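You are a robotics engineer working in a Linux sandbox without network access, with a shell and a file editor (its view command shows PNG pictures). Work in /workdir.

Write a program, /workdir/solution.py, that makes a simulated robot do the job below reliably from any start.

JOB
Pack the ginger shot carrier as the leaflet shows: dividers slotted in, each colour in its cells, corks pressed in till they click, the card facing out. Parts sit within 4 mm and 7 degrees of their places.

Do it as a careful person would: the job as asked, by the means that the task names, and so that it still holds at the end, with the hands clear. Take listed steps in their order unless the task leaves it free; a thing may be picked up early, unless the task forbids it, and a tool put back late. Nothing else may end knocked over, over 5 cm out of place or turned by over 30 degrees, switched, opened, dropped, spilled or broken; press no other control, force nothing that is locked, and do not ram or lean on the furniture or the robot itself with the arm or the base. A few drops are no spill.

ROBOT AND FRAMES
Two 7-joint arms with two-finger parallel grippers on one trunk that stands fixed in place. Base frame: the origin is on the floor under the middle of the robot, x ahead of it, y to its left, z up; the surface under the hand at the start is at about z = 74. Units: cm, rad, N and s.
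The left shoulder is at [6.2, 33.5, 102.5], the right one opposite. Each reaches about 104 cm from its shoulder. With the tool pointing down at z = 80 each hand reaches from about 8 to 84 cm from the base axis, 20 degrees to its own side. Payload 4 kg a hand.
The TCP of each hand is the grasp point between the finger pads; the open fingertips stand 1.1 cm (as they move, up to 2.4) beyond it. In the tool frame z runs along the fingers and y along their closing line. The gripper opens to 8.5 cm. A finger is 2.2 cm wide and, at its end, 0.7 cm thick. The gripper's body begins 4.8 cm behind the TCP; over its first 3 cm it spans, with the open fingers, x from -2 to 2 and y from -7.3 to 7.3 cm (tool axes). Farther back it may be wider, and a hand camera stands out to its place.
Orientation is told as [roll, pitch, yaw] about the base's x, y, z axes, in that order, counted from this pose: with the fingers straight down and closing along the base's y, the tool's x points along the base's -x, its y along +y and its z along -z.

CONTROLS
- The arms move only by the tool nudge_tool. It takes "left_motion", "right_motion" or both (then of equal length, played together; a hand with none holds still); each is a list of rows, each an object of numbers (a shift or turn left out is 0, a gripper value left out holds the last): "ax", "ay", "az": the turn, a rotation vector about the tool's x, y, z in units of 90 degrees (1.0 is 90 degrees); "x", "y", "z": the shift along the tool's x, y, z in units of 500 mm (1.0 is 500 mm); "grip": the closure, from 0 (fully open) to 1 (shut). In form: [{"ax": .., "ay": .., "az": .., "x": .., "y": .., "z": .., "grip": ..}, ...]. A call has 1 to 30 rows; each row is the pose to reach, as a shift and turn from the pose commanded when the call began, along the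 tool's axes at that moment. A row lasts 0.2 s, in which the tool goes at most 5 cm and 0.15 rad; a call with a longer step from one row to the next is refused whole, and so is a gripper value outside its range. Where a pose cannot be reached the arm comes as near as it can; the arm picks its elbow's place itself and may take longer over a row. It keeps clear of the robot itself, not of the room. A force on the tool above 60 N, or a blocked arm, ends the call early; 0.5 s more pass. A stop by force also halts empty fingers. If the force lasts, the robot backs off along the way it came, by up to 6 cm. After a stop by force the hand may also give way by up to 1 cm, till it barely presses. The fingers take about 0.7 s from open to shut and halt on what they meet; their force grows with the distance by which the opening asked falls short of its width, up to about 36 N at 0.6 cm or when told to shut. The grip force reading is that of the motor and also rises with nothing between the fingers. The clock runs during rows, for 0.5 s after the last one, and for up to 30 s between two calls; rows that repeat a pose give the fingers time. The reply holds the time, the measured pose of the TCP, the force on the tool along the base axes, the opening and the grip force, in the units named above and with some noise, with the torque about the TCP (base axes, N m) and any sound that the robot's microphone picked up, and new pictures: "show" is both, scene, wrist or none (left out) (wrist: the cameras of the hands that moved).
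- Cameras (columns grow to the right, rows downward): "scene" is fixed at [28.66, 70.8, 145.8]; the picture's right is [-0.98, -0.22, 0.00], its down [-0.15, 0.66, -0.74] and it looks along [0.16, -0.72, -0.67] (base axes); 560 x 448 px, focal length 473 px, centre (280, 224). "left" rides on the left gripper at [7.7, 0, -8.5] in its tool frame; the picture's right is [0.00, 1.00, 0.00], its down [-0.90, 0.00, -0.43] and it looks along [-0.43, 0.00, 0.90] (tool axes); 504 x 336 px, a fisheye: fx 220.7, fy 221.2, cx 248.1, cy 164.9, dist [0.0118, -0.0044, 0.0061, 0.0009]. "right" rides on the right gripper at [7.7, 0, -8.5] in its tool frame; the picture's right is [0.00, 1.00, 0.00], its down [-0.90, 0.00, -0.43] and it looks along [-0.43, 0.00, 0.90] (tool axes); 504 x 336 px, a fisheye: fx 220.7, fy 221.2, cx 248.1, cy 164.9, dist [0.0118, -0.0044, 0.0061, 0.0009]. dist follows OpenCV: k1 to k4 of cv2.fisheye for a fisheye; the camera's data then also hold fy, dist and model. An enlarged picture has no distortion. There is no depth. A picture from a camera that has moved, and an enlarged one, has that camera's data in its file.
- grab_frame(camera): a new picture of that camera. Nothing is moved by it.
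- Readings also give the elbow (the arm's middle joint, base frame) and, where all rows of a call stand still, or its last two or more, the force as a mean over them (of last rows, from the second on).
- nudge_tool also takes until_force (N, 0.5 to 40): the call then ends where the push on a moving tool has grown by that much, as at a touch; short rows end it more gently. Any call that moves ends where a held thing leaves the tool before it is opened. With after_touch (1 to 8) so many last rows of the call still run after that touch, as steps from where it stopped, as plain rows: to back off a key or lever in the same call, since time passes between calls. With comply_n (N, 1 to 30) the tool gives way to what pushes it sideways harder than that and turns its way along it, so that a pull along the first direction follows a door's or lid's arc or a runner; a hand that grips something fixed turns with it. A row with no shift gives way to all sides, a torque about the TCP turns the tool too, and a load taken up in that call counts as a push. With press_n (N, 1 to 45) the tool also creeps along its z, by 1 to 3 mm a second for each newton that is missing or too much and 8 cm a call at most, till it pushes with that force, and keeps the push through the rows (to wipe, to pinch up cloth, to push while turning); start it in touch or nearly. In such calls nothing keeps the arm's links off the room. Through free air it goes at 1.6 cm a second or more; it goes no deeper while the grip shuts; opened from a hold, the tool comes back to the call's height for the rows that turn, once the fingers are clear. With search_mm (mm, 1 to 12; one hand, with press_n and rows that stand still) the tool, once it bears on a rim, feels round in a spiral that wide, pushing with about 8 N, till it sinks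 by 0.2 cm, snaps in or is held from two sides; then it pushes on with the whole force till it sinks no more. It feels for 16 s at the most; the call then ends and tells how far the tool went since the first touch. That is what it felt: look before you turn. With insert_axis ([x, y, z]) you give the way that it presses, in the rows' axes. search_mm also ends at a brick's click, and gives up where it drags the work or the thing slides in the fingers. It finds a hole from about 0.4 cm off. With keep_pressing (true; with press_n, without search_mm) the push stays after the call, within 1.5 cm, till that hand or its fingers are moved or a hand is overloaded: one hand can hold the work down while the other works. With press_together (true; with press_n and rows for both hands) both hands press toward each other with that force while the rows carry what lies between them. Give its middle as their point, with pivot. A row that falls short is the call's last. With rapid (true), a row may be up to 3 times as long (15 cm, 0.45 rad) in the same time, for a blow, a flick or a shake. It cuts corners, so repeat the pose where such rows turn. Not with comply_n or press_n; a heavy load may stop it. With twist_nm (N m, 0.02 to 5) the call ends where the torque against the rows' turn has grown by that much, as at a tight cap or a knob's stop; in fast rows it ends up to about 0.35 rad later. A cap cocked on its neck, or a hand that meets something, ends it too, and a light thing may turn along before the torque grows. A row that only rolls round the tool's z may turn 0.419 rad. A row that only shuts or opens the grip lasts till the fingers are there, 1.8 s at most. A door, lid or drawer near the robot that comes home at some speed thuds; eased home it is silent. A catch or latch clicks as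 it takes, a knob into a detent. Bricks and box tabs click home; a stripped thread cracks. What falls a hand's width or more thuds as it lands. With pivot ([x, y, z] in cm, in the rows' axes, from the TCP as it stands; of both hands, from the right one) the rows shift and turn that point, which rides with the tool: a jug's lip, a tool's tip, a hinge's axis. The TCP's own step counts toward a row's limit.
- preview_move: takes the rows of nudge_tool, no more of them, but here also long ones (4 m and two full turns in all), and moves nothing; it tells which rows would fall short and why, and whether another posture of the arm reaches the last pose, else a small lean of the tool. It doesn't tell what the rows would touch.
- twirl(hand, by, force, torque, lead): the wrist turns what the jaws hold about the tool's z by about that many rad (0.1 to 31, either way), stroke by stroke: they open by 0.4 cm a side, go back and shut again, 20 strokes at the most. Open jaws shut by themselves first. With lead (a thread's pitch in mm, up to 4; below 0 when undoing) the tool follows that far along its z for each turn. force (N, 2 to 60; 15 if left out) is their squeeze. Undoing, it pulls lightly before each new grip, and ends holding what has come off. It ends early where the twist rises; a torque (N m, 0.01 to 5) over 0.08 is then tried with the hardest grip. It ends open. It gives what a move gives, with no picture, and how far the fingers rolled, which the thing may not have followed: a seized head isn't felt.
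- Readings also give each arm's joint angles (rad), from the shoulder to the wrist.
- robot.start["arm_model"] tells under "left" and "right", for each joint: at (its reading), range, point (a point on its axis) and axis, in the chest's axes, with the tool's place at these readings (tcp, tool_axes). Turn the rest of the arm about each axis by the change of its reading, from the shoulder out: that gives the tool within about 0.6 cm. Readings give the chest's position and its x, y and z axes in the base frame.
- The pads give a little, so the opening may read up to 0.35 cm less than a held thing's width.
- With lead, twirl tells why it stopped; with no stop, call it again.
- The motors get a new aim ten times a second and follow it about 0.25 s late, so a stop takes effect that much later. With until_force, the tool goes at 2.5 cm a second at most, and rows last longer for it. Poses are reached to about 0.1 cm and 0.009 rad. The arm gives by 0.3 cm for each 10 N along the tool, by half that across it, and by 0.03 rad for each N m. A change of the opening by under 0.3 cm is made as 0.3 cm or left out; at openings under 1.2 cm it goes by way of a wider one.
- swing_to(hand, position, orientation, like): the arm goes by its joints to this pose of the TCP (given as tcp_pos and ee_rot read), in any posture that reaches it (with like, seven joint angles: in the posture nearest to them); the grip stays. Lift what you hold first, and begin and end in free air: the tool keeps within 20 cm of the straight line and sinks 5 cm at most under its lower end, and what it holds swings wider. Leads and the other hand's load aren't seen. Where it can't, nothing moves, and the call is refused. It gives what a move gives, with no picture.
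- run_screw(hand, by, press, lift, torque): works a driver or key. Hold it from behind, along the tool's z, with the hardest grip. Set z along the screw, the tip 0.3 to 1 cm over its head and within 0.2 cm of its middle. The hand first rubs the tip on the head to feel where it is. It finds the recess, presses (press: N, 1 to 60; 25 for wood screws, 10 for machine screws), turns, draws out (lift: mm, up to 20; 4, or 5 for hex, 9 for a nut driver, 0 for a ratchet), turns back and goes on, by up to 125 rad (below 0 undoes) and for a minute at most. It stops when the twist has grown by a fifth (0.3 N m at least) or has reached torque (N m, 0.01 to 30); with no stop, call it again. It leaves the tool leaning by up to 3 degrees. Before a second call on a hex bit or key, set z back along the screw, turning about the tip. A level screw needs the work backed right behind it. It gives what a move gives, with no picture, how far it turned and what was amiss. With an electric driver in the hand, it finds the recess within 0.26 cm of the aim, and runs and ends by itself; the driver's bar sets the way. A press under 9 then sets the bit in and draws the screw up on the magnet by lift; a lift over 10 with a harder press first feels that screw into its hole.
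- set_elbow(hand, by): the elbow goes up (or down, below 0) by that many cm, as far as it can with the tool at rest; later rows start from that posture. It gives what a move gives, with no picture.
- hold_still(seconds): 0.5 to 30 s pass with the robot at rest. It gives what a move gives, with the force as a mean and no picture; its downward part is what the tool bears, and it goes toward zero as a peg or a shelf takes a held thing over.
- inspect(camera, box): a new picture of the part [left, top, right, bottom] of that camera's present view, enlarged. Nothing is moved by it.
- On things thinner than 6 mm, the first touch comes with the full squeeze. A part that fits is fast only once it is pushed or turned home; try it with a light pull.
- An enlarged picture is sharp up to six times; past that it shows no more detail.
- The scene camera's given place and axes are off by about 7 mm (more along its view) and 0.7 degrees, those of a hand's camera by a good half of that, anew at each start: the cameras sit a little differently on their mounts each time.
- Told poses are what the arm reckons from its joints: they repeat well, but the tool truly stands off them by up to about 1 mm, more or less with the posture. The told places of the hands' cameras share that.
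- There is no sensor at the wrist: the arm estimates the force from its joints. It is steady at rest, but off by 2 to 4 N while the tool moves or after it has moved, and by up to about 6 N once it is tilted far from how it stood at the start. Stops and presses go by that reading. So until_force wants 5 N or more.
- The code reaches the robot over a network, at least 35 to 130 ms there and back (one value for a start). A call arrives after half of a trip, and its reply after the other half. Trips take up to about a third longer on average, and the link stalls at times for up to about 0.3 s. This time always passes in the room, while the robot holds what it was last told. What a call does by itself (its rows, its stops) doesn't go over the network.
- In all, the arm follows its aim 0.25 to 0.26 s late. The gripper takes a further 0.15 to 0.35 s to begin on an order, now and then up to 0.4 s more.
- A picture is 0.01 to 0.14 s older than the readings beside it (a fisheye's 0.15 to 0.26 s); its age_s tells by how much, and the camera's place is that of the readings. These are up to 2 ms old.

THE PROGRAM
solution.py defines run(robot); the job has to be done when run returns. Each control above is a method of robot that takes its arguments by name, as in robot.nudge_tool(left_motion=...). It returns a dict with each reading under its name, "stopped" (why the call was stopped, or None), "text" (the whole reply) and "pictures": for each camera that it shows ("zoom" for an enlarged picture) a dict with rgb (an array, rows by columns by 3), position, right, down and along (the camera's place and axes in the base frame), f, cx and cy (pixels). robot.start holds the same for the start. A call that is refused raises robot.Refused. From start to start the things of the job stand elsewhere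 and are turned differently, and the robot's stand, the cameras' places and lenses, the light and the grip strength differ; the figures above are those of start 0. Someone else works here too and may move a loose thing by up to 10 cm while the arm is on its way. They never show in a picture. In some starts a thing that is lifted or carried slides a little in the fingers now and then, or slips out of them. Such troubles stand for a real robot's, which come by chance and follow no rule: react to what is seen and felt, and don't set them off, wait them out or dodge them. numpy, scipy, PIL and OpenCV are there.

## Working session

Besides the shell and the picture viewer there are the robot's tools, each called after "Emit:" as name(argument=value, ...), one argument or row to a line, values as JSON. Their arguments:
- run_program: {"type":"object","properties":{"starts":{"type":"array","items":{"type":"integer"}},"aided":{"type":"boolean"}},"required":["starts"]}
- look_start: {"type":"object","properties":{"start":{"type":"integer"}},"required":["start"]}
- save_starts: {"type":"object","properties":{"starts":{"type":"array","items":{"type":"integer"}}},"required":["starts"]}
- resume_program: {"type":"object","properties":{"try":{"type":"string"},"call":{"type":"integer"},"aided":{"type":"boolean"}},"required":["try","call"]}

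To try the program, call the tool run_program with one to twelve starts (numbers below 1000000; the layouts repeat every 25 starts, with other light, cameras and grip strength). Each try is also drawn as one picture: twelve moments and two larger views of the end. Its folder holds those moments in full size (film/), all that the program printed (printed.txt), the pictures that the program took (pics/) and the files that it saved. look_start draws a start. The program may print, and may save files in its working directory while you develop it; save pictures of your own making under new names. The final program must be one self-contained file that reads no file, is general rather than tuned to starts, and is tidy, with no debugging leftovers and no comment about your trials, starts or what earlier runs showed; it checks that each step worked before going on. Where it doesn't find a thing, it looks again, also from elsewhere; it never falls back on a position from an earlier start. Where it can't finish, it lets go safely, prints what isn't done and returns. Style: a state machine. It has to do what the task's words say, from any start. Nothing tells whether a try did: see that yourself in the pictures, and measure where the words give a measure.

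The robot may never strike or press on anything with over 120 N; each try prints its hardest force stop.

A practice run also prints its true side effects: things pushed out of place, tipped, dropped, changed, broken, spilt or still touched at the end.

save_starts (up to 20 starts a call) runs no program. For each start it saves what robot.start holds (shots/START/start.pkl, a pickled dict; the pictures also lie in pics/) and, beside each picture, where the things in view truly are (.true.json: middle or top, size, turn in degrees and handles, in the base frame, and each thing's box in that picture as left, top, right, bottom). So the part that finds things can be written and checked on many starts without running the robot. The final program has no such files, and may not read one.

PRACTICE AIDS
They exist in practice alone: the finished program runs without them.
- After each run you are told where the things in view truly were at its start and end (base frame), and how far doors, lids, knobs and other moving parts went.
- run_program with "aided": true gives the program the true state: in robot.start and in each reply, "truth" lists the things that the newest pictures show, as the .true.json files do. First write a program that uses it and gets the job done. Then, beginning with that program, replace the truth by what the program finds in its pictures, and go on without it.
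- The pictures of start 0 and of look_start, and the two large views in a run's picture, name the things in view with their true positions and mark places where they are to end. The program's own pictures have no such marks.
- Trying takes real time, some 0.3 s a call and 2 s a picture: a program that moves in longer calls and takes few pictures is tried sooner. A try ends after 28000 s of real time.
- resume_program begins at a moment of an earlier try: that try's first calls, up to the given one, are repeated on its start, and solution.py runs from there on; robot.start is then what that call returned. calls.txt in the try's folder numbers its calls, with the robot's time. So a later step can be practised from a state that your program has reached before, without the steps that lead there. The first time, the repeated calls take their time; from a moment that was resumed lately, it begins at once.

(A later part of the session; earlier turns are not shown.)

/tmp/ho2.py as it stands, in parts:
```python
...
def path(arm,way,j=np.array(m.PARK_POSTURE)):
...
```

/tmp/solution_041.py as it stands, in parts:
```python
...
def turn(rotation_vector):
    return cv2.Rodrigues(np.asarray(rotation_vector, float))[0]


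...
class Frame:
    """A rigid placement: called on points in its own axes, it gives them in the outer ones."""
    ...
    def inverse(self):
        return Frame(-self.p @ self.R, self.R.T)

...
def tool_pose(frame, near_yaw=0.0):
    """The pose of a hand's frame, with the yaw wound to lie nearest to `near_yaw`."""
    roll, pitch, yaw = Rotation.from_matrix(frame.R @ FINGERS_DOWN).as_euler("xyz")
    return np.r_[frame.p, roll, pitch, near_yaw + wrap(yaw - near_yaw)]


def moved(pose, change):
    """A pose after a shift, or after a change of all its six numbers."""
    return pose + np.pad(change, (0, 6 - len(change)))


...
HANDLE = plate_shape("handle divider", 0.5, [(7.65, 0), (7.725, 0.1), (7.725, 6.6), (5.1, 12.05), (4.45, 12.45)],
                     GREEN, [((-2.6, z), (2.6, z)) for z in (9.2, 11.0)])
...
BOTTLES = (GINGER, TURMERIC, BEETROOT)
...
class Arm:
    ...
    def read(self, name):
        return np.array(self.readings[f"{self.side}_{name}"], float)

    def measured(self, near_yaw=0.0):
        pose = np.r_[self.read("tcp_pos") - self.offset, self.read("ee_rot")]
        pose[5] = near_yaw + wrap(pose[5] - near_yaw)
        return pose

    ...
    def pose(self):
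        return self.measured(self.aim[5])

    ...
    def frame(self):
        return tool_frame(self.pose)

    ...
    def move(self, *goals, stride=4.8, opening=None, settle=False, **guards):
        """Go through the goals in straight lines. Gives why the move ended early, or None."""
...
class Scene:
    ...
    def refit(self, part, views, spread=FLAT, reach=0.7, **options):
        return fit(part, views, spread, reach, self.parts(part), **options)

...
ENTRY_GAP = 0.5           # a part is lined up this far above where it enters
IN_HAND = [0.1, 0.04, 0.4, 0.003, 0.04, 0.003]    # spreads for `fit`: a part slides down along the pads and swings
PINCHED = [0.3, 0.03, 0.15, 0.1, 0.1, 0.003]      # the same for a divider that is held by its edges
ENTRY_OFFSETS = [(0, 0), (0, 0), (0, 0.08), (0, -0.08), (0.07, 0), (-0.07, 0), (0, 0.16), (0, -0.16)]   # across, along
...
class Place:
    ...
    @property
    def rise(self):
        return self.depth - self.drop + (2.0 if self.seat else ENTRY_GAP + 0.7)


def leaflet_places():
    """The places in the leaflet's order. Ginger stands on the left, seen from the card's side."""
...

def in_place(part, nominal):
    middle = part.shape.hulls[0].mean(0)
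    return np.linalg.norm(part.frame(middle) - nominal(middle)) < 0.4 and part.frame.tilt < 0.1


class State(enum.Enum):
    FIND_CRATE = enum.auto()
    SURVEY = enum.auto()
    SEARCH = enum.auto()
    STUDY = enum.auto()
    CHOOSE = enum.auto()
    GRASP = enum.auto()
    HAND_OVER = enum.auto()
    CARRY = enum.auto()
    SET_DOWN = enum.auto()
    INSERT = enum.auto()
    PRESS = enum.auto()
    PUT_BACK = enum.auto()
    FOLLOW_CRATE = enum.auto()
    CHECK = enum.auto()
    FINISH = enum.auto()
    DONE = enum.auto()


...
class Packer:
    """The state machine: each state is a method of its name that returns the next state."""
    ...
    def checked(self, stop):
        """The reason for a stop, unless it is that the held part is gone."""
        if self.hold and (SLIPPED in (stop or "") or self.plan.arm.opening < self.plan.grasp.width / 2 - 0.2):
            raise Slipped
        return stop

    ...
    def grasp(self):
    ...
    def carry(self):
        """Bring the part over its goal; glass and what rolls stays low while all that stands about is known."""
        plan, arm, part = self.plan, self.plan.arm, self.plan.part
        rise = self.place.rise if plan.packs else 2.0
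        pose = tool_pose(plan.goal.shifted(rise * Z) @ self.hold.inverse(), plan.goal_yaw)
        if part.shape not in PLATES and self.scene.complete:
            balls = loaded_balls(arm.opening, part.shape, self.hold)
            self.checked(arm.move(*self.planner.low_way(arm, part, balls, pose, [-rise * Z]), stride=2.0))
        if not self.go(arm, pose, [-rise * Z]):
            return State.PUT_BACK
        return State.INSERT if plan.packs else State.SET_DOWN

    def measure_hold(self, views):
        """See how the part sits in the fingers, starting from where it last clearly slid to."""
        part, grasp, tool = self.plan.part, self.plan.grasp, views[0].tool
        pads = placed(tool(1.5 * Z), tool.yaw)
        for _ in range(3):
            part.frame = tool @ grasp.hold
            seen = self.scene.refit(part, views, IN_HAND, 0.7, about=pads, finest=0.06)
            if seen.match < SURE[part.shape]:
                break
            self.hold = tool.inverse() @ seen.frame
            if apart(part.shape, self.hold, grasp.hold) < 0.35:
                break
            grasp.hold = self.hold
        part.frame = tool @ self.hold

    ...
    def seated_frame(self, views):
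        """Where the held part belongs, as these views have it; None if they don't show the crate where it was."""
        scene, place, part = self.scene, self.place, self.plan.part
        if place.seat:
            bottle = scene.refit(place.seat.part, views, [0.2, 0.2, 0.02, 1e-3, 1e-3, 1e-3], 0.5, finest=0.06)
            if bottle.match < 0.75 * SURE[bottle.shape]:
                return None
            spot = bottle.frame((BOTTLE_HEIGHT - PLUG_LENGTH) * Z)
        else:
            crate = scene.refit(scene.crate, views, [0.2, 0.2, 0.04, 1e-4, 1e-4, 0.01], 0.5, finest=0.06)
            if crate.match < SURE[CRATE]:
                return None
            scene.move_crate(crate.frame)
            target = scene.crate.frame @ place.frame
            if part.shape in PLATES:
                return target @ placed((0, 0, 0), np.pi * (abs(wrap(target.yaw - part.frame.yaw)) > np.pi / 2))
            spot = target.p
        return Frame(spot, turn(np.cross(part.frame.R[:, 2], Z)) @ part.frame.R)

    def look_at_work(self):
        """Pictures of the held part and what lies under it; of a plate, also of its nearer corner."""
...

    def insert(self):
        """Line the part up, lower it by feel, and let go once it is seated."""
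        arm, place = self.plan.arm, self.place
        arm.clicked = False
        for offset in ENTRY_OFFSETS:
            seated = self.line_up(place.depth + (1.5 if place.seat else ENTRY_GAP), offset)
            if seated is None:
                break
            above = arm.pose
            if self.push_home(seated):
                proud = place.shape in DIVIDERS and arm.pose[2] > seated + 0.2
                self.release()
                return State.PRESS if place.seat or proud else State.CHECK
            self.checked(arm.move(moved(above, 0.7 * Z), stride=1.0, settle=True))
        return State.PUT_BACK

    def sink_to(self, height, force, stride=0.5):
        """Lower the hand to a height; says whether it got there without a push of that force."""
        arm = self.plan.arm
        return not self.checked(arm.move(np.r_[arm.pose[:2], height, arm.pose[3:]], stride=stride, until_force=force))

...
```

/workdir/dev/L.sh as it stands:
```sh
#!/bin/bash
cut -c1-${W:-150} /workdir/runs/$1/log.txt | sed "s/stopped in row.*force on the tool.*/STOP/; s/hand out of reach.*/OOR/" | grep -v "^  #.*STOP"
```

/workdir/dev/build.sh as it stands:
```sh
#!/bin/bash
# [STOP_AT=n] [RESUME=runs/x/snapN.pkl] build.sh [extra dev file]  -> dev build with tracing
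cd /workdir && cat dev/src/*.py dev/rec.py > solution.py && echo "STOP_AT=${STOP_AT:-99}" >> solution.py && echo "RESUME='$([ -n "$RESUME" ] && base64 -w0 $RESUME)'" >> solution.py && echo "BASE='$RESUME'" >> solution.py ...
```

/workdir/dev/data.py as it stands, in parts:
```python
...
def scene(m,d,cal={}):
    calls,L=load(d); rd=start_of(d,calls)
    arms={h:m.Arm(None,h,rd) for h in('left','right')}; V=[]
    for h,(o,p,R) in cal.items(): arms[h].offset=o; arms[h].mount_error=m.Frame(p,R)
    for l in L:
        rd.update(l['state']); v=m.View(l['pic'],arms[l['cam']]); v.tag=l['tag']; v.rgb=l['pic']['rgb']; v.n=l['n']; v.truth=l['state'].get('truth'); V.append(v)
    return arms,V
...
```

Emit:
run_program(
  starts=[2001],
  aided=true,
)

```text
start 2001: the program ran to its end; ended at 780 s after 502 calls; force stops 0; side effects: none; picture: runs/042_start2001/film.png
truly, at the start (base frame, cm): short divider middle [53.0, 29.0, 78.1], turned -90.0 degrees; short divider middle [53.0, 15.0, 78.1], turned -90.0 degrees; handle divider middle [62.0, 22.0, 81.2], turned -90.0 degrees; ginger shot bottle middle [37.1, -17.5, 79.6], turned 45.0 degrees; ginger shot bottle middle [57.9, 11.1, 79.6], turned 112.0 degrees; turmeric shot bottle middle [53.6, -50.1, 75.9], turned -176.0 degrees; turmeric shot bottle middle [35.5, -26.3, 79.6], turned -109.0 degrees; beetroot shot bottle middle [39.9, 16.8, 79.6], turned -143.0 degrees; beetroot shot bottle middle [33.7, -37.9, 79.6], turned -164.0 degrees; label card middle [62.5, -4.0, 77.6], turned -90.0 degrees; cork stopper middle [37.3, -2.4, 76.3], turned 157.0 degrees; cork stopper middle [53.2, -26.5, 76.3], turned 5.0 degrees; cork stopper middle [42.8, -24.1, 76.3], turned 127.0 degrees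; cork stopper middle [38.5, -44.0, 76.3], turned 134.0 degrees; cork stopper middle [44.8, -32.9, 76.3], turned -141.0 degrees; cork stopper middle [51.6, -37.4, 76.3], turned 73.0 degrees
truly, at the end (base frame, cm): short divider middle [48.1, -1.3, 78.7], turned -180.0 degrees; short divider middle [48.1, -6.5, 78.7], turned 0.0 degrees; handle divider middle [48.1, -3.9, 81.8], turned -90.0 degrees; ginger shot bottle middle [50.5, 1.1, 80.2], turned -45.0 degrees; ginger shot bottle middle [45.6, 1.2, 80.2], turned 23.0 degrees; turmeric shot bottle middle [45.7, -4.0, 80.2], turned 105.0 degrees; turmeric shot bottle middle [50.6, -3.9, 80.2], turned 156.0 degrees; beetroot shot bottle middle [50.6, -8.9, 80.2], turned -53.0 degrees; beetroot shot bottle middle [45.7, -9.0, 80.2], turned -74.0 degrees; label card middle [42.1, -3.8, 79.6], turned -90.0 degrees; cork stopper middle [50.5, 1.1, 84.9], turned -24.0 degrees; cork stopper middle [50.6, -3.9, 84.9], turned -176.0 degrees; cork stopper middle [45.6, 1.2, 84.9], turned -50.0 degrees; cork stopper middle [45.7, -9.0, 84.9], turned -47.0 degrees; cork stopper middle [45.7, -4.0, 84.9], turned 53.0 degrees; cork stopper middle [50.6, -8.9, 84.9], turned -122.0 degrees
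The carrier is packed.
```

```bash
cd /workdir; cp /tmp/solution_041.py solution.py; python3 - <<'E'
import pickle,difflib
def rd(d):
    L=[l.split() for l in open(f'runs/{d}/calls.txt')]
    return [(int(l[0]),float(l[1]),l[3]) for l in L]
a=rd('041_start2001'); b=rd('042_start2001')
def s(L,lo,hi): return ' '.join(f"{n}:{'I' if k=='inspect' else 'S' if k=='swing_to' else ''}{t-L[n-2][1]:.1f}" for n,t,k in L[lo:hi])
for i in range(1,len(a),22): print(f"t{a[i][1]:.0f}",s(a,i,i+22))
E
grep "^==" runs/042_start2001/log.txt | grep -E "choose" | cut -c1-110
```

```text
t2 2:0.8 3:S13.5 4:S2.6 5:2.2 6:I0.0 7:2.0 8:I0.0 9:3.6 10:I0.1 11:2.3 12:I0.0 13:2.2 14:I0.0 15:2.0 16:I0.1 17:2.9 18:I0.1 19:3.4 20:I0.0 21:2.2 22:I0.0 23:3.3
t47 24:S2.3 25:3.1 26:I0.1 27:2.2 28:I0.0 29:2.0 30:I0.0 31:2.0 32:I0.0 33:3.0 34:I0.1 35:3.3 36:I0.1 37:2.2 38:I0.0 39:3.5 40:I0.1 41:I0.0 42:1.8 43:I0.0 44:I0.1 45:1.8
t72 46:I0.0 47:I0.1 48:1.7 49:I0.1 50:I0.1 51:1.7 52:I0.1 53:I0.0 54:1.6 55:3.1 56:I0.1 57:I0.0 58:1.8 59:I0.1 60:I0.0 61:1.8 62:I0.0 63:I0.1 64:1.7 65:I0.1 66:I0.0 67:1.8
t88 68:I0.1 69:I0.0 70:10.0 71:2.4 72:I0.0 73:0.8 74:2.4 75:I0.0 76:0.8 77:1.8 78:I0.0 79:4.1 80:3.2 81:I0.0 82:3.4 83:I0.0 84:1.2 85:1.2 86:1.8 87:3.8 88:I0.0 89:I0.1
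t126 90:1.2 91:1.6 92:1.5 93:1.6 94:1.5 95:1.6 96:1.5 97:I0.1 98:I0.0 99:2.5 100:I0.0 101:I0.1 102:2.2 103:2.3 104:1.1 105:1.6 106:3.4 107:I0.0 108:2.0 109:I0.1 110:2.1 111:I0.1
t157 112:3.5 113:I0.0 114:3.4 115:I0.0 116:1.2 117:1.4 118:1.7 119:3.8 120:I0.0 121:I0.1 122:1.3 123:1.5 124:1.6 125:1.5 126:I0.1 127:I0.0 128:2.5 129:I0.1 130:I0.0 131:2.2 132:2.3 133:1.5
t185 134:1.5 135:3.4 136:I0.1 137:2.0 138:I0.0 139:2.0 140:I0.1 141:2.3 142:I0.0 143:3.4 144:I0.0 145:1.2 146:1.2 147:1.9 148:3.4 149:I0.1 150:I0.0 151:1.3 152:1.6 153:1.5 154:1.6 155:1.5
t215 156:1.6 157:1.5 158:1.6 159:I0.0 160:I0.1 161:4.1 162:I0.0 163:I0.1 164:2.2 165:2.6 166:1.1 167:1.6 168:4.2 169:I0.1 170:2.1 171:I0.1 172:1.8 173:I0.0 174:3.5 175:2.6 176:I0.0 177:3.4
t248 178:I0.0 179:1.2 180:1.2 181:2.0 182:2.0 183:4.1 184:I0.1 185:1.2 186:I0.1 187:3.2 188:2.1 189:1.0 190:1.5 191:I0.1 192:3.4 193:S3.6 194:3.0 195:I0.0 196:3.4 197:I0.1 198:1.1 199:1.2
t286 200:2.4 201:1.8 202:3.9 203:I0.1 204:1.2 205:I0.1 206:3.2 207:2.1 208:1.2 209:1.5 210:I0.1 211:4.0 212:2.1 213:I0.1 214:3.3 215:I0.1 216:1.2 217:1.1 218:2.0 219:2.0 220:4.2 221:I0.0
t322 222:1.3 223:I0.0 224:3.2 225:2.0 226:1.1 227:1.6 228:I0.1 229:5.5 230:I0.0 231:3.4 232:I0.0 233:1.2 234:1.6 235:2.9 236:1.3 237:3.4 238:I0.0 239:1.0 240:1.7 241:1.1 242:1.6 243:I0.0
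t356 244:1.3 245:2.5 246:I0.1 247:3.4 248:I0.0 249:1.2 250:1.3 251:2.7 252:1.4 253:4.2 254:I0.0 255:1.0 256:1.7 257:1.2 258:1.5 259:I0.1 260:1.0 261:2.2 262:I0.0 263:3.4 264:I0.0 265:1.2
t387 266:1.2 267:2.9 268:1.8 269:4.9 270:3.1 271:0.8 272:5.0 273:3.7 274:1.2 275:1.5 276:1.6 277:1.5 278:1.6 279:1.5 280:1.6 281:1.5 282:1.6 283:1.5 284:1.6 285:1.9 286:1.2 287:1.5
t434 288:2.6 289:I0.1 290:2.3 291:I0.0 292:1.9 293:I0.0 294:3.6 295:I0.0 296:2.0 297:I0.0 298:2.5 299:I0.0 300:2.3 301:I0.0 302:3.4 303:I0.1 304:1.2 305:1.2 306:2.9 307:1.8 308:4.8 309:3.3
t467 310:I0.1 311:1.2 312:I0.0 313:3.2 314:2.1 315:1.1 316:1.6 317:I0.0 318:4.0 319:3.3 320:I0.0 321:3.4 322:I0.0 323:1.2 324:1.4 325:2.4 326:2.1 327:4.2 328:I0.0 329:1.3 330:1.5 331:1.6
t504 332:1.5 333:I0.3 334:3.2 335:2.0 336:1.0 337:1.5 338:I0.1 339:3.5 340:2.1 341:I0.0 342:3.4 343:I0.1 344:1.1 345:1.9 346:3.5 347:1.7 348:4.0 349:I0.0 350:1.3 351:1.6 352:1.5 353:I0.1
t541 354:3.4 355:1.8 356:1.1 357:1.6 358:I0.0 359:2.3 360:I0.0 361:3.4 362:I0.1 363:1.2 364:1.8 365:1.7 366:2.0 367:4.7 368:2.0 369:I0.0 370:1.3 371:I0.0 372:3.5 373:1.1 374:1.5 375:1.4
t576 376:1.7 377:1.9 378:2.1 379:1.8 380:I0.0 381:3.2 382:I0.0 383:3.4 384:I0.1 385:1.2 386:1.1 387:2.1 388:1.9 389:4.7 390:1.8 391:I0.0 392:1.2 393:I0.1 394:3.4 395:1.2 396:1.5 397:1.4
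t611 398:1.7 399:1.6 400:2.2 401:1.7 402:I0.1 403:2.8 404:I0.0 405:3.4 406:I0.1 407:1.2 408:1.1 409:2.4 410:1.0 411:1.6 412:I0.0 413:2.0 414:I0.0 415:2.2 416:I0.0 417:2.4 418:I0.1 419:3.4
t641 420:I0.0 421:1.2 422:1.9 423:2.5 424:1.8 425:4.8 426:1.7 427:I0.1 428:1.2 429:I0.1 430:3.5 431:0.9 432:1.6 433:1.3 434:1.7 435:1.9 436:2.1 437:1.8 438:I0.1 439:3.0 440:I0.1 441:3.4
t677 442:I0.0 443:1.2 444:1.9 445:3.3 446:1.8 447:4.8 448:1.8 449:I0.0 450:1.2 451:1.6 452:I0.0 453:3.5 454:1.5 455:1.6 456:1.3 457:1.8 458:1.8 459:2.2 460:1.7 461:I0.1 462:5.1 463:4.9
t722 464:1.8 465:I0.0 466:3.4 467:I0.0 468:1.2 469:1.7 470:3.3 471:1.7 472:5.6 473:I0.0 474:1.3 475:I0.0 476:3.4 477:1.0 478:1.5 479:1.4 480:1.7 481:1.7 482:2.1 483:1.8 484:I0.0 485:3.3
t758 486:I0.0 487:3.4 488:I0.1 489:1.1 490:1.2 491:4.1 492:1.6 493:4.7 494:1.8 495:I0.0 496:1.3 497:I0.0 498:3.4 499:1.6 500:1.5 501:1.6 502:1.7 503:1.8 504:2.2 505:1.7 506:I0.0 507:3.5
t797 508:I0.1 509:3.3 510:I0.0 511:1.2 512:1.2 513:2.3 514:3.0 515:1.1 516:I0.1 517:I0.1 518:1.2 519:1.6 520:1.6 521:1.5 522:1.5 523:2.6 524:1.2 525:1.5 526:3.4 527:I0.0 528:4.8 529:5.2
t835 530:I0.0 531:2.2 532:I0.1 533:3.3
== choose->GRASP #78 t104 cpu0.1 [0] left shor[52.87 15.   77.95] T0.0 m0.61 grasp[52.86 16.5  81.29  0.   -0.
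== choose->GRASP #110 t149 cpu0.1 [1] left shor[52.8  28.91 77.95] T0.0 m0.65 grasp[52.8  30.41 81.29 -0.   -0
== choose->GRASP #142 t189 cpu0.0 [2] left hand[61.84 22.06 81.08] T0.0 m0.62 grasp[61.85 20.56 87.55 -0.   -0
== choose->GRASP #169 t226 cpu0.2 [3] right ging[ 37.05 -17.43  79.52] T0.0 m0.52 grasp[ 37.05 -17.43  84.93  
== choose->GRASP #187 t256 cpu0.2 [4] left ging[57.72 11.14 79.53] T0.0 m0.57 grasp[57.72 11.14 84.94  0.    0
== choose->GRASP #206 t290 cpu0.2 [5] right turm[ 35.39 -26.23  79.46] T0.0 m0.52 grasp[ 35.39 -26.23  84.87  
== choose->GRASP #224 t319 cpu1.9 [6] right turm[ 53.44 -50.01  75.78] T89.8 m0.58 grasp[ 53.41 -49.61  77.17 
== choose->GRASP #239 t344 cpu0.4 [6] right turm[ 33.58 -16.93  76.8 ] T90.0 m0.58 grasp[ 33.9  -17.42  77.78 
== choose->GRASP #255 t368 cpu0.3 [6] right turm[ 32.91 -15.97  79.51] T0.0 m0.58 grasp[ 32.91 -15.97  84.91  
== choose->GRASP #274 t399 cpu0.2 [7] left beet[39.75 16.81 79.44] T0.0 m0.52 grasp[39.75 16.81 84.85  0.    0
== choose->GRASP #292 t430 cpu0.2 [8] right beet[ 33.59 -37.84  79.44] T0.0 m0.56 grasp[ 33.59 -37.84  84.85  
== choose->GRASP #310 t460 cpu0.2 [9] right cork[37.21 -2.35 76.13] T0.0 m0.87 grasp[37.21 -2.35 78.47  0.    
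== choose->GRASP #332 t495 cpu0.3 [10] right cork[ 42.7  -24.03  76.12] T0.0 m0.85 grasp[ 42.7  -24.03  78.46 
== choose->GRASP #354 t531 cpu0.2 [11] right cork[ 53.13 -26.43  76.19] T0.0 m0.88 grasp[ 53.13 -26.43  78.53 
== choose->GRASP #376 t569 cpu0.3 [12] right cork[ 44.74 -32.83  76.18] T0.0 m0.85 grasp[ 44.74 -32.83  78.52 
== choose->GRASP #401 t610 cpu0.2 [13] right cork[ 51.52 -37.31  76.14] T0.0 m0.87 grasp[ 51.52 -37.31  78.48 
== choose->GRASP #424 t654 cpu0.2 [14] right cork[ 38.41 -43.93  76.16] T0.0 m0.85 grasp[ 38.41 -43.93  78.5  
== choose->GRASP #446 t693 cpu0.1 [15] right card[62.44 -3.9  77.45] T0.0 m0.60 grasp[62.44 -1.9  81.59 -0.   
== choose->FINISH #501 t776 cpu0.0 
```

```bash
cd /workdir; cat > solution.py <<'E'
def run(robot):
    print(robot.start["text"])
    robot.grab_frame(camera="scene")
    robot.grab_frame(camera="right")
    robot.grab_frame(camera="left")
E
ls runs/041_start2001/film; ls runs/041_start2001/pics | sed -n 100,125p | tr '\n' ' '
```

```text
00_0s.png
01_47s.png
02_70s.png
03_111s.png
04_160s.png
05_200s.png
06_281s.png
07_346s.png
08_476s.png
09_653s.png
10_727s.png
11_841s.png
120_zoom.png 128_zoom.json 128_zoom.png 130_zoom.json 130_zoom.png 132_zoom.json 132_zoom.png 134_zoom.json 134_zoom.png 137_zoom.json 137_zoom.png 142_zoom.json 142_zoom.png 143_zoom.json 143_zoom.png 149_zoom.json 149_zoom.png 150_zoom.json 150_zoom.png 152_zoom.json 152_zoom.png 153_zoom.json 153_zoom.png 160_zoom.json 160_zoom.png 163_zoom.json 
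```

Emit:
resume_program(
  try="041_start2001",
  call=270,
  aided=true,
)

```text
start 2001: the program ran to its end; ended at 400 s after 3 calls; force stops 1, the hardest at 74 N; side effects: gs bottle2 is still touched; picture: runs/043_start2001/film.png
truly, at the start (base frame, cm): short divider middle [53.0, 29.0, 78.1], turned -90.0 degrees; short divider middle [53.0, 15.0, 78.1], turned -90.0 degrees; handle divider middle [62.0, 22.0, 81.2], turned -90.0 degrees; ginger shot bottle middle [37.1, -17.5, 79.6], turned 45.0 degrees; ginger shot bottle middle [57.9, 11.1, 79.6], turned 112.0 degrees; turmeric shot bottle middle [53.6, -50.1, 75.9], turned -176.0 degrees; turmeric shot bottle middle [35.5, -26.3, 79.6], turned -109.0 degrees; beetroot shot bottle middle [39.9, 16.8, 79.6], turned -143.0 degrees; beetroot shot bottle middle [33.7, -37.9, 79.6], turned -164.0 degrees; label card middle [62.5, -4.0, 77.6], turned -90.0 degrees; cork stopper middle [37.3, -2.4, 76.3], turned 157.0 degrees; cork stopper middle [53.2, -26.5, 76.3], turned 5.0 degrees; cork stopper middle [42.8, -24.1, 76.3], turned 127.0 degrees; cork stopper middle [38.5, -44.0, 76.3], turned 134.0 degrees; cork stopper middle [44.8, -32.9, 76.3], turned -141.0 degrees; cork stopper middle [51.6, -37.4, 76.3], turned 73.0 degrees
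truly, at the end (base frame, cm): short divider middle [48.1, -1.5, 78.7], turned -180.0 degrees; short divider middle [48.1, -6.5, 78.7], turned 0.0 degrees; handle divider middle [48.1, -4.0, 81.8], turned -90.0 degrees; ginger shot bottle middle [50.6, 1.2, 80.2], turned -45.0 degrees; ginger shot bottle middle [45.5, 1.1, 80.2], turned 23.0 degrees; turmeric shot bottle middle [46.5, -3.0, 92.5], turned 109.0 degrees; beetroot shot bottle middle [39.9, 16.8, 79.6], turned -143.0 degrees; beetroot shot bottle middle [33.7, -37.9, 79.6], turned -164.0 degrees; label card middle [62.5, -4.0, 77.6], turned -90.0 degrees; cork stopper middle [37.3, -2.4, 76.3], turned 157.0 degrees; cork stopper middle [53.2, -26.5, 76.3], turned 5.0 degrees; cork stopper middle [42.8, -24.1, 76.3], turned 127.0 degrees; cork stopper middle [38.5, -44.0, 76.3], turned 134.0 degrees; cork stopper middle [44.8, -32.9, 76.3], turned -141.0 degrees; cork stopper middle [51.6, -37.4, 76.3], turned 73.0 degrees; bottle carrier middle [47.7, -4.0, 77.8], turned -90.0 degrees
clock: 400.1
left_tcp_pos: [40.01, 46.87, 108.14]
left_ee_rot: [0.002, -0.004, 1.569]
left_wrist_force: [0.0, -0.5, 1.5]
left_moment: [0.11, -0.03, 0.13]
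left_opening: 3.44
left_finger_force: 0.0
left_joint angles: [-0.037, 0.134, 0.41, 1.607, -0.051, 1.41, 2.025]
left_elbow: [11.92, 33.8, 144.12]
right_tcp_pos: [45.3, -3.19, 97.42]
right_ee_rot: [0.021, -0.026, 0.012]
right_wrist_force: [0.6, 0.5, -2.0]
right_moment: [0.04, -0.13, -0.04]
right_opening: 2.48
right_finger_force: 30.8
right_joint angles: [0.279, 0.543, -0.592, 1.464, 0.319, 1.197, 2.241]
right_elbow: [26.79, -27.71, 138.68]
right joints allow a turn about the tool's z of: [6.283, -1.396]
chest position: [0.02, -0.02, 102.47]
chest axes: [[1.0, 0.0, -0.0001], [0.0, 1.0, 0.0], [0.0001, 0.0, 1.0]]
stops so far: 1, the hardest at 74 N
stopped in row 13 (right hand): the force on the tool passed its limit at 74 N (the readings are from after the stop); the commanded pose is now the measured one
```

```bash
cd /workdir; cp /tmp/solution_041.py solution.py; ls runs/043_start2001/pics runs/043_start2001/film; python3 - <<'E'
import cv2,glob,numpy as np
fs=sorted(glob.glob('runs/043_start2001/pics/*.png'))[-3:]
print(fs)
ims=[cv2.imread(f) for f in fs]
ims=[cv2.resize(i,None,fx=1.5*448/i.shape[0],fy=1.5*448/i.shape[0]) for i in ims[:2]]
cv2.imwrite('view/s043.png',np.hstack(ims))
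E
```

```text
runs/043_start2001/film:
00_0s.png
01_36s.png
02_52s.png
03_76s.png
04_104s.png
05_125s.png
06_160s.png
07_190s.png
08_238s.png
09_296s.png
10_346s.png
11_400s.png

runs/043_start2001/pics:
310_scene.json
310_scene.png
311_right.json
311_right.png
312_left.json
312_left.png
['runs/043_start2001/pics/310_scene.png', 'runs/043_start2001/pics/311_right.png', 'runs/043_start2001/pics/312_left.png']
```

View /workdir/view/s043.png

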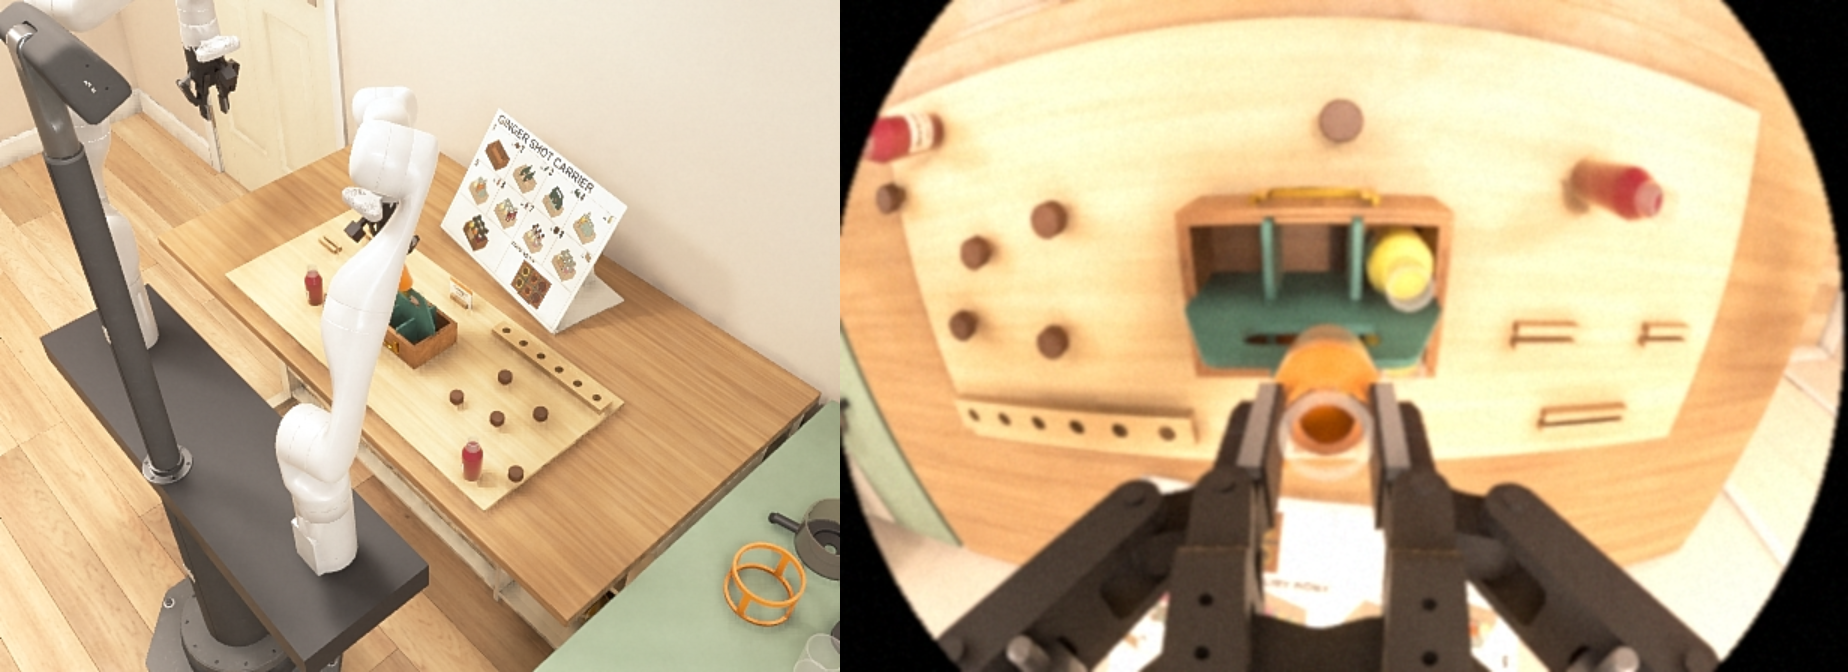

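```bash
cd /workdir; cat > solution.py <<'E'
def run(robot):
    print([l for l in robot.start["text"].splitlines() if l.startswith("right_")])
    t = robot.grab_frame(camera="right")["truth"]
    for x in (t["things"] if isinstance(t, dict) else t):
        if "turm" in x["name"]: print(x["centre"], x["tilt"], x["yaw"])
E
cat dev/slides.py | head -30
```

```text
import sys; sys.path.insert(0,'/workdir/dev')
from data import *
m=core()
for d in sys.argv[1:]:
    calls=pickle.load(open(f'runs/{d}/calls.pkl','rb')); st=dict(calls[0][2]); seq=[]; out=[]; prev=None
    for i,(name,kw,r,tag) in enumerate(calls):
        st.update({k:v for k,v in r.items() if k!='pictures'})
        if name!='inspect' or 'truth' not in r: continue
        h=kw['camera']; C=m.camera_frame(r['pictures']['zoom']); T=m.tool_frame(np.r_[st[h+'_tcp_pos'],st[h+'_ee_rot']])
        th=r['truth']; th=th['things'] if isinstance(th,dict) else th
        if not th: continue
        t=min(th,key=lambda t:np.linalg.norm(np.array(t['centre'])-T((0,0,3))))
        cur=(tag,t['name'][:4],T.inverse()(t['centre']),t['tilt'],i)
        if prev and prev[0]=='grasp' and tag in('insert','set_down') and prev[1]==cur[1]:
            dd=cur[2]-prev[2]; out.append(f"{cur[1]}#{i}({dd[0]:.2f},{dd[1]:.2f},{dd[2]:.2f}|T{prev[3]}>{cur[3]})")
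        prev=cur
    print(d,' '.join(out))
```

Emit:
resume_program(
  try="041_start2001",
  call=269,
  aided=true,
)

```text
start 2001: the program ran to its end; ended at 397 s after 1 calls; force stops 0; side effects: gs bottle2 is still touched; picture: runs/044_start2001/film.png
truly, at the start (base frame, cm): short divider middle [53.0, 29.0, 78.1], turned -90.0 degrees; short divider middle [53.0, 15.0, 78.1], turned -90.0 degrees; handle divider middle [62.0, 22.0, 81.2], turned -90.0 degrees; ginger shot bottle middle [37.1, -17.5, 79.6], turned 45.0 degrees; ginger shot bottle middle [57.9, 11.1, 79.6], turned 112.0 degrees; turmeric shot bottle middle [53.6, -50.1, 75.9], turned -176.0 degrees; turmeric shot bottle middle [35.5, -26.3, 79.6], turned -109.0 degrees; beetroot shot bottle middle [39.9, 16.8, 79.6], turned -143.0 degrees; beetroot shot bottle middle [33.7, -37.9, 79.6], turned -164.0 degrees; label card middle [62.5, -4.0, 77.6], turned -90.0 degrees; cork stopper middle [37.3, -2.4, 76.3], turned 157.0 degrees; cork stopper middle [53.2, -26.5, 76.3], turned 5.0 degrees; cork stopper middle [42.8, -24.1, 76.3], turned 127.0 degrees; cork stopper middle [38.5, -44.0, 76.3], turned 134.0 degrees; cork stopper middle [44.8, -32.9, 76.3], turned -141.0 degrees; cork stopper middle [51.6, -37.4, 76.3], turned 73.0 degrees
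truly, at the end (base frame, cm): short divider middle [48.1, -1.5, 78.7], turned -180.0 degrees; short divider middle [48.1, -6.5, 78.7], turned 0.0 degrees; handle divider middle [48.1, -4.0, 81.8], turned -90.0 degrees; ginger shot bottle middle [50.6, 1.2, 80.2], turned -45.0 degrees; ginger shot bottle middle [45.5, 1.1, 80.2], turned 23.0 degrees; turmeric shot bottle middle [44.7, -7.6, 93.0], turned 36.0 degrees; turmeric shot bottle middle [50.5, -4.1, 80.2], turned 161.0 degrees; beetroot shot bottle middle [39.9, 16.8, 79.6], turned -143.0 degrees; beetroot shot bottle middle [33.7, -37.9, 79.6], turned -164.0 degrees; label card middle [62.5, -4.0, 77.6], turned -90.0 degrees; cork stopper middle [37.3, -2.4, 76.3], turned 157.0 degrees; cork stopper middle [53.2, -26.5, 76.3], turned 5.0 degrees; cork stopper middle [42.8, -24.1, 76.3], turned 127.0 degrees; cork stopper middle [38.5, -44.0, 76.3], turned 134.0 degrees; cork stopper middle [44.8, -32.9, 76.3], turned -141.0 degrees; cork stopper middle [51.6, -37.4, 76.3], turned 73.0 degrees
['right_tcp_pos: [43.66, -7.03, 99.1]', 'right_ee_rot: [0.0, -0.002, -1.26]', 'right_wrist_force: [0.2, -1.7, -4.1]', 'right_moment: [0.29, -0.2, 0.32]', 'right_opening: 2.45', 'right_finger_force: 30.9', 'right_joint angles: [0.408, 0.419, -0.284, 1.527, 0.124, 1.213, 1.168]', 'right_elbow: [21.79, -26.81, 140.98]']
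[44.6, -7.6, 92.9] 11 36.0
[50.5, -4.1, 80.2] 0 161.0
```

```bash
cd /workdir; cp /tmp/solution_041.py solution.py; cat dev/ed.py; ls dev/src; ls runs/042_start2001 | tr '\n' ' '; cd dev; cat > /tmp/e1.py <<'E'
import sys; sys.path.insert(0,'/workdir/dev')
import glob
f=glob.glob('/workdir/dev/src/g_*.py')[0]; s=open(f).read()
def sub(a,b):
    global s
    assert s.count(a)==1,(s.count(a),a); s=s.replace(a,b)
sub('''PINCHED = [''','''HANGING = [0.1, 0.1, 0.4, 0.06, 0.06, 0.003]      # the same for a bottle, which may come to hang by its lip
PINCHED = [''')
sub('''    def rise(self):
        return self.depth''','''    def rise(self):
        """How far above its goal a part arrives: a bottle stays over the handle, in case it hangs askew."""
        if self.shape in BOTTLES:
            return HANDLE.height + 2.0
        return self.depth''')
sub('''def in_place(part, nominal):''','''def plumb(part, spot):
    """The frame of a part with its foot on a spot, after the least turn that sets it upright."""
    return Frame(spot, turn(np.cross(part.frame.R[:, 2], Z)) @ part.frame.R)


def in_place(part, nominal):''')
sub('''        return Frame(spot, turn(np.cross(part.frame.R[:, 2], Z)) @ part.frame.R)

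    def look_at_work''','''        return plumb(part, spot)

    def look_at_work''')
sub('''    INSERT = enum.auto()
''','''    PASS_HANDLE = enum.auto()
    INSERT = enum.auto()
''')
sub('''        return State.INSERT if plan.packs else State.SET_DOWN
''','''        if not plan.packs:
            return State.SET_DOWN
        return State.PASS_HANDLE if part.shape in BOTTLES else State.INSERT
''')
sub('''    def measure_hold(self, views):''','''    def measure_hold(self, views, spread=IN_HAND):''')
sub('''self.scene.refit(part, views, IN_HAND, 0.7, about=pads''','''self.scene.refit(part, views, spread, 0.7, about=pads''')
sub('''    def insert(self):''','''    def pass_handle(self):
        """See how a bottle hangs, set it plumb over its cell, and lower it beside the handle by feel."""
        plan, arm, place = self.plan, self.plan.arm, self.place
        self.measure_hold(self.look_at_work(), HANGING)
        seated = tool_pose(plumb(plan.part, plan.goal.p) @ self.hold.inverse(), arm.aim[5])
        self.checked(arm.move(moved(seated, place.rise * Z), stride=1.0, settle=True))
        return State.INSERT if self.sink_to(seated[2] + place.depth + ENTRY_GAP + 0.7, 10) else State.PUT_BACK

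    def insert(self):''')
open(f,'w').write(s)
E
python3 /tmp/e1.py
cat > x_askew.py <<'E'

def _fake_grasp(self):
    Packer.grasp=_real[0]
    arm=self.plan.arm
    self.readings.update({k:v for k,v in self.robot.start.items() if k!='pictures'})
    for a in self.arms: a.aim=a.measured(0.0)
    self.hold=self.plan.grasp.hold; self.way_back=self.plan.grasp.pose.copy(); self.busy=arm
    self.plan.goal_yaw=0.0
    self.planner.low_way=lambda *a: self.planner.__dict__.pop('low_way') and []
    return State.CARRY
_real=[Packer.grasp]; Packer.grasp=_fake_grasp
E
cd /workdir; STOP_AT=8 RESUME=runs/042_start2001/snap255.pkl dev/build.sh dev/x_askew.py
```

```text
def sub(f,a,b,n=1):
    f='/workdir/dev/src/'+f if '/' not in f else f
    s=open(f).read(); assert a in s,(f,a); open(f,'w').write(s.replace(a,b,n))
def between(f,a,b,new):
    f='/workdir/dev/src/'+f
    s=open(f).read(); i=s.index(a); j=s.index(b,i+1) if b else len(s); open(f,'w').write(s[:i]+new+s[j:])
a_geometry.py
b_shapes.py
c_arm.py
d_vision.py
e_scene.py
f_plan.py
g_job.py
calls.pkl calls.txt film film.png fits.pkl log.txt pics printed.txt snap110.pkl snap142.pkl snap169.pkl snap187.pkl snap206.pkl snap224.pkl snap239.pkl snap255.pkl snap274.pkl snap292.pkl snap310.pkl snap332.pkl snap354.pkl snap376.pkl snap401.pkl snap424.pkl snap446.pkl snap501.pkl snap78.pkl solution.py 2172 solution.py
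```

Emit:
resume_program(
  try="041_start2001",
  call=269,
  aided=true,
)

```text
start 2001: the program ran to its end; ended at 520 s after 76 calls; force stops 0; side effects: none; picture: runs/045_start2001/film.png
truly, at the start (base frame, cm): short divider middle [53.0, 29.0, 78.1], turned -90.0 degrees; short divider middle [53.0, 15.0, 78.1], turned -90.0 degrees; handle divider middle [62.0, 22.0, 81.2], turned -90.0 degrees; ginger shot bottle middle [37.1, -17.5, 79.6], turned 45.0 degrees; ginger shot bottle middle [57.9, 11.1, 79.6], turned 112.0 degrees; turmeric shot bottle middle [53.6, -50.1, 75.9], turned -176.0 degrees; turmeric shot bottle middle [35.5, -26.3, 79.6], turned -109.0 degrees; beetroot shot bottle middle [39.9, 16.8, 79.6], turned -143.0 degrees; beetroot shot bottle middle [33.7, -37.9, 79.6], turned -164.0 degrees; label card middle [62.5, -4.0, 77.6], turned -90.0 degrees; cork stopper middle [37.3, -2.4, 76.3], turned 157.0 degrees; cork stopper middle [53.2, -26.5, 76.3], turned 5.0 degrees; cork stopper middle [42.8, -24.1, 76.3], turned 127.0 degrees; cork stopper middle [38.5, -44.0, 76.3], turned 134.0 degrees; cork stopper middle [44.8, -32.9, 76.3], turned -141.0 degrees; cork stopper middle [51.6, -37.4, 76.3], turned 73.0 degrees
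truly, at the end (base frame, cm): short divider middle [48.1, -1.5, 78.7], turned -180.0 degrees; short divider middle [48.1, -6.5, 78.7], turned 0.0 degrees; handle divider middle [48.1, -4.0, 81.8], turned -90.0 degrees; ginger shot bottle middle [50.6, 1.2, 80.2], turned -45.0 degrees; ginger shot bottle middle [45.5, 1.1, 80.2], turned 23.0 degrees; turmeric shot bottle middle [45.5, -4.0, 80.2], turned 113.0 degrees; turmeric shot bottle middle [50.5, -4.1, 80.2], turned 161.0 degrees; beetroot shot bottle middle [50.5, -9.0, 80.2], turned -53.0 degrees; beetroot shot bottle middle [33.7, -37.9, 79.6], turned -164.0 degrees; label card middle [62.5, -4.0, 77.6], turned -90.0 degrees; cork stopper middle [37.3, -2.4, 76.3], turned 157.0 degrees; cork stopper middle [53.2, -26.5, 76.3], turned 5.0 degrees; cork stopper middle [42.8, -24.1, 76.3], turned 127.0 degrees; cork stopper middle [38.5, -44.0, 76.3], turned 134.0 degrees; cork stopper middle [44.8, -32.9, 76.3], turned -141.0 degrees; cork stopper middle [51.6, -37.4, 76.3], turned 73.0 degrees
Not done: beetroot bottle, cork, cork, cork, cork, cork, cork, card
```

```bash
cd /workdir; W=170 dev/L.sh 045_start2001 | head -60; ls runs/045_start2001/pics | head
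```

```text
== choose->GRASP #255 t397 cpu0.2 [6] right turm[ 32.91 -15.97  79.51] T0.0 m0.58 grasp[ 32.91 -15.97  84.91   0.     0.    -4.19] o4.1 packs=True goal[45.33 -3.9  75.46]
== grasp->CARRY #255 t397 cpu0.0 
== carry->PASS_HANDLE #256 t400 cpu0.0 
   fit#257 turm[45.26 -3.89 94.31] T1.9 m0.20 |err[-1.04 -0.69  0.41] T11 d[-0.11 -0.1  -0.22] rot[-2.17  2.43 -0.  ]
   move#259 to[45.35 -3.83 92.86  0.    0.    0.  ] at[45.35 -3.86 98.73  0.    0.    0.  ] q[ 0.28  0.54 -0.58  1.41  0.3   1.28  2.26] stopped in row 5 (right hand): th
== pass_handle->PUT_BACK #259 t403 cpu0.1 
   move#274 to[ 32.87 -15.9   84.91   0.     0.01  -4.18] at[ 32.87 -15.9   85.88   0.     0.01  -4.18] q[ 0.64  0.32  0.09  2.19 -0.03  0.63 -1.57] stopped in row 6 (rig
   grip#275 3.40 -> 3.37 f0.2
== put_back->FOLLOW_CRATE #276 t433 cpu0.1 
   fit#278 crat[47.9 -3.9 77.6] T0.0 m0.85 d[ 0.02 -0.01 -0.06] rot[ 0.   -0.   -0.09]
   fit#278 crat[47.9  -3.91 77.59] T0.0 m0.75 d[-0.   -0.01 -0.06] rot[-0. -0.  0.]
   fit#278 crat[47.9 -3.9 77.6] T0.0 m0.80 d[-0.1  -0.9  -0.05] rot[ 0.   -0.    0.11]
   fit#278 crat[47.9  -3.91 77.6 ] T0.0 m0.75 d[ 0.   -0.01 -0.06] rot[-0.   -0.    0.01]
   fit#278 crat[47.16 -4.58 77.62] T0.0 m0.37 d[ 0.16  0.42 -0.03] rot[ 0.    0.   -1.47]
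   fit#278 crat[47.16 -4.56 77.66] T0.0 m0.23 d[0.   0.02 0.01] rot[ 0.   -0.    0.09]
   fit#278 crat[50.9  -5.46 77.65] T0.0 m0.28 d[-0.1  -0.46 -0.  ] rot[ 0.   -0.   -0.03]
   fit#278 crat[51.07 -5.3  77.69] T0.0 m0.19 d[0.17 0.15 0.04] rot[-0.   -0.    0.69]
   fit#278 crat[48.55 -4.07 77.5 ] T0.0 m0.41 d[-0.45 -0.07 -0.16] rot[ 0.   -0.   -2.61]
   fit#278 crat[48.61 -4.05 77.55] T0.0 m0.26 d[ 0.06  0.02 -0.11] rot[-0.   -0.   -0.27]
   fit#278 crat[51.18 -5.2  77.78] T0.0 m0.32 d[ 0.18 -0.2   0.12] rot[-0.   -0.   -1.48]
   fit#278 crat[51.18 -5.19 77.72] T0.0 m0.22 d[-0.01  0.01  0.06] rot[-0.    0.    0.08]
   fit#278 crat[47.9  -3.91 77.61] T0.0 m0.77 d[-0.1  -0.91 -0.04] rot[-0.   -0.   -9.73]
   fit#278 crat[47.9  -3.91 77.6 ] T0.0 m0.75 d[-0.    0.01 -0.06] rot[-0.   -0.   -0.16]
   fit#278 crat[50.05 -3.88 77.79] T0.0 m0.35 d[-0.95  0.12  0.13] rot[-0.    0.    4.17]
   fit#278 crat[50.15 -3.8  77.65] T0.0 m0.24 d[ 0.1   0.08 -0.  ] rot[0.   0.   0.85]
   fit#278 crat[46.55 -4.44 77.56] T0.0 m0.34 d[-0.45  0.56 -0.09] rot[-0.   0.  -1.5]
   fit#278 crat[46.6  -4.42 77.6 ] T0.0 m0.23 d[ 0.05  0.01 -0.06] rot[ 0.   -0.    0.55]
== follow_crate->SEARCH #282 t440 cpu1.9 
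== search->STUDY #288 t448 cpu0.2 
== study->CHOOSE #288 t448 cpu0.2 ca(62,-4|0.60) be(34,-38|0.56) be(40,17|0.52) co(53,-26|0.88) co(37,-2|0.79) co(43,-24|0.80) co(52,-37|0.87) co(45,-33|0.85) co(38,-44|0
== choose->GRASP #288 t448 cpu0.2 [6] right turm[ 31.42 -15.47  79.47] T0.0 m0.56 grasp[ 31.42 -15.47  84.88   0.     0.    -4.19] o4.1 packs=True goal[45.35 -3.91 75.46]
   fit#290 turm[ 31.42 -15.46  79.47] T0.0 m0.54 |err[-0.08  0.14 -0.13] T0 d[-0.  0.  0.] rot[-0.02 -0.    1.83]
   fit#292 turm[ 31.43 -15.44  79.47] T0.0 m0.62 |err[-0.07  0.16 -0.13] T0 d[0.01 0.02 0.  ] rot[-0.01 -0.    2.87]
   grip#294 0.00 -> 2.45 f30.9
== carry->PASS_HANDLE #298 t468 cpu0.2 
   fit#299 turm[45.29 -3.87 94.55] T0.2 m0.78 |err[-0.11  0.03 -0.05] T0 d[-0.09  0.01  0.09] rot[0.54 0.17 0.  ]
== pass_handle->INSERT #301 t473 cpu0.0 
   fit#302 turm[45.28 -3.87 87.39] T0.0 m0.78 |err[-0.12  0.03 -0.01] T0 d[-0.1   0.    0.11] rot[ 0.31  0.05 -0.  ]
   fit#302 crat[47.94 -3.93 77.67] T0.0 m0.76 d[ 0.04 -0.02  0.01] rot[ 0.   -0.   -0.08]
   fit#304 turm[45.4  -3.93 86.7 ] T0.0 m0.78 |err[-0.2   0.07  0.  ] T0 d[-0.1   0.    0.11] rot[ 0.32  0.02 -0.  ]
   fit#304 crat[47.93 -3.93 77.66] T0.0 m0.72 d[-0.01  0.01  0.01] rot[-0.   -0.   -0.04]
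   move#305 e[ 0.03 -0.06 -0.08  0.    0.    0.  ] F[-0.5 -0.8 -1.5] M[ 0.36 -0.29  0.32] o2.45 None
   move#306 e[-0.02  0.07  0.93  0.2  -0.2   0.  ] F[ 0.3 -0.7 -1.3] M[0.38 0.03 0.18] o2.45 STOP
   grip#307 3.40 -> 3.37 f0.1
== insert->CHECK #308 t482 cpu0.2 
   fit#309 turm[45.41 -3.91 80.16] T0.2 m0.76 |err[-0.09  0.09 -0.04] T0 d[-0.03 -0.01  0.1 ] rot[-0.04  0.38  0.08]
== check->CHOOSE #309 t482 cpu0.0 
== choose->GRASP #309 t482 cpu0.2 [7] left beet[39.75 16.81 79.44] T0.0 m0.52 grasp[39.75 16.81 84.85  0.    0.    1.57] o4.1 packs=True goal[50.48 -9.03 75.46] T0.00 yaw
   fit#312 beet[39.78 16.89 79.44] T0.0 m0.66 |err[-0.12  0.09 -0.16] T0 d[0.04 0.08 0.  ] rot[-0.02  0.02  1.19]
   fit#314 beet[39.84 16.89 79.44] T0.0 m0.60 |err[-0.06  0.09 -0.16] T0 d[ 0.06 -0.    0.  ] rot[-0.02  0.02  0.05]
   grip#316 0.00 -> 2.48 f31.0
== carry->PASS_HANDLE #319 t502 cpu0.1 
   fit#320 beet[50.56 -8.98 94.59] T0.7 m0.73 |err[-0.04  0.12 -0.11] T1 d[0.03 0.   0.08] rot[-1.03 -0.05  0.01]
== pass_handle->INSERT #322 t507 cpu0.0 
   fit#323 beet[50.48 -8.96 87.46] T0.1 m0.74 |err[-0.02  0.14 -0.14] T0 d[0.03 0.01 0.08] rot[-0.42 -0.17  0.01]
   fit#323 crat[47.91 -3.85 77.65] T0.0 m0.56 d[-0.02  0.07 -0.01] rot[0.   0.   0.33]
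   fit#325 beet[50.45 -8.9  86.81] T0.1 m0.76 |err[-0.05  0.1  -0.09] T0 d[0.03 0.   0.09] rot[-0.5   0.05  0.01]
   fit#325 crat[47.92 -3.86 77.64] T0.0 m0.57 d[ 0.01 -0.   -0.01] rot[0.   0.   0.03]
   move#326 e[ 0.03  0.02 -0.05  0.    0.    0.  ] F[ 2.  -0.7  0.2] M[0.22 0.19 0.18] o2.48 None
   move#327 e[-0.02  0.04  0.85 -0.2  -0.1   0.  ] F[ 1.2 -1.4  1.9] M[0.26 0.06 0.2 ] o2.48 STOP
311_zoom.json
311_zoom.png
334_zoom.json
334_zoom.png
336_zoom.json
336_zoom.png
338_zoom.json
338_zoom.png
340_zoom.json
340_zoom.png
```

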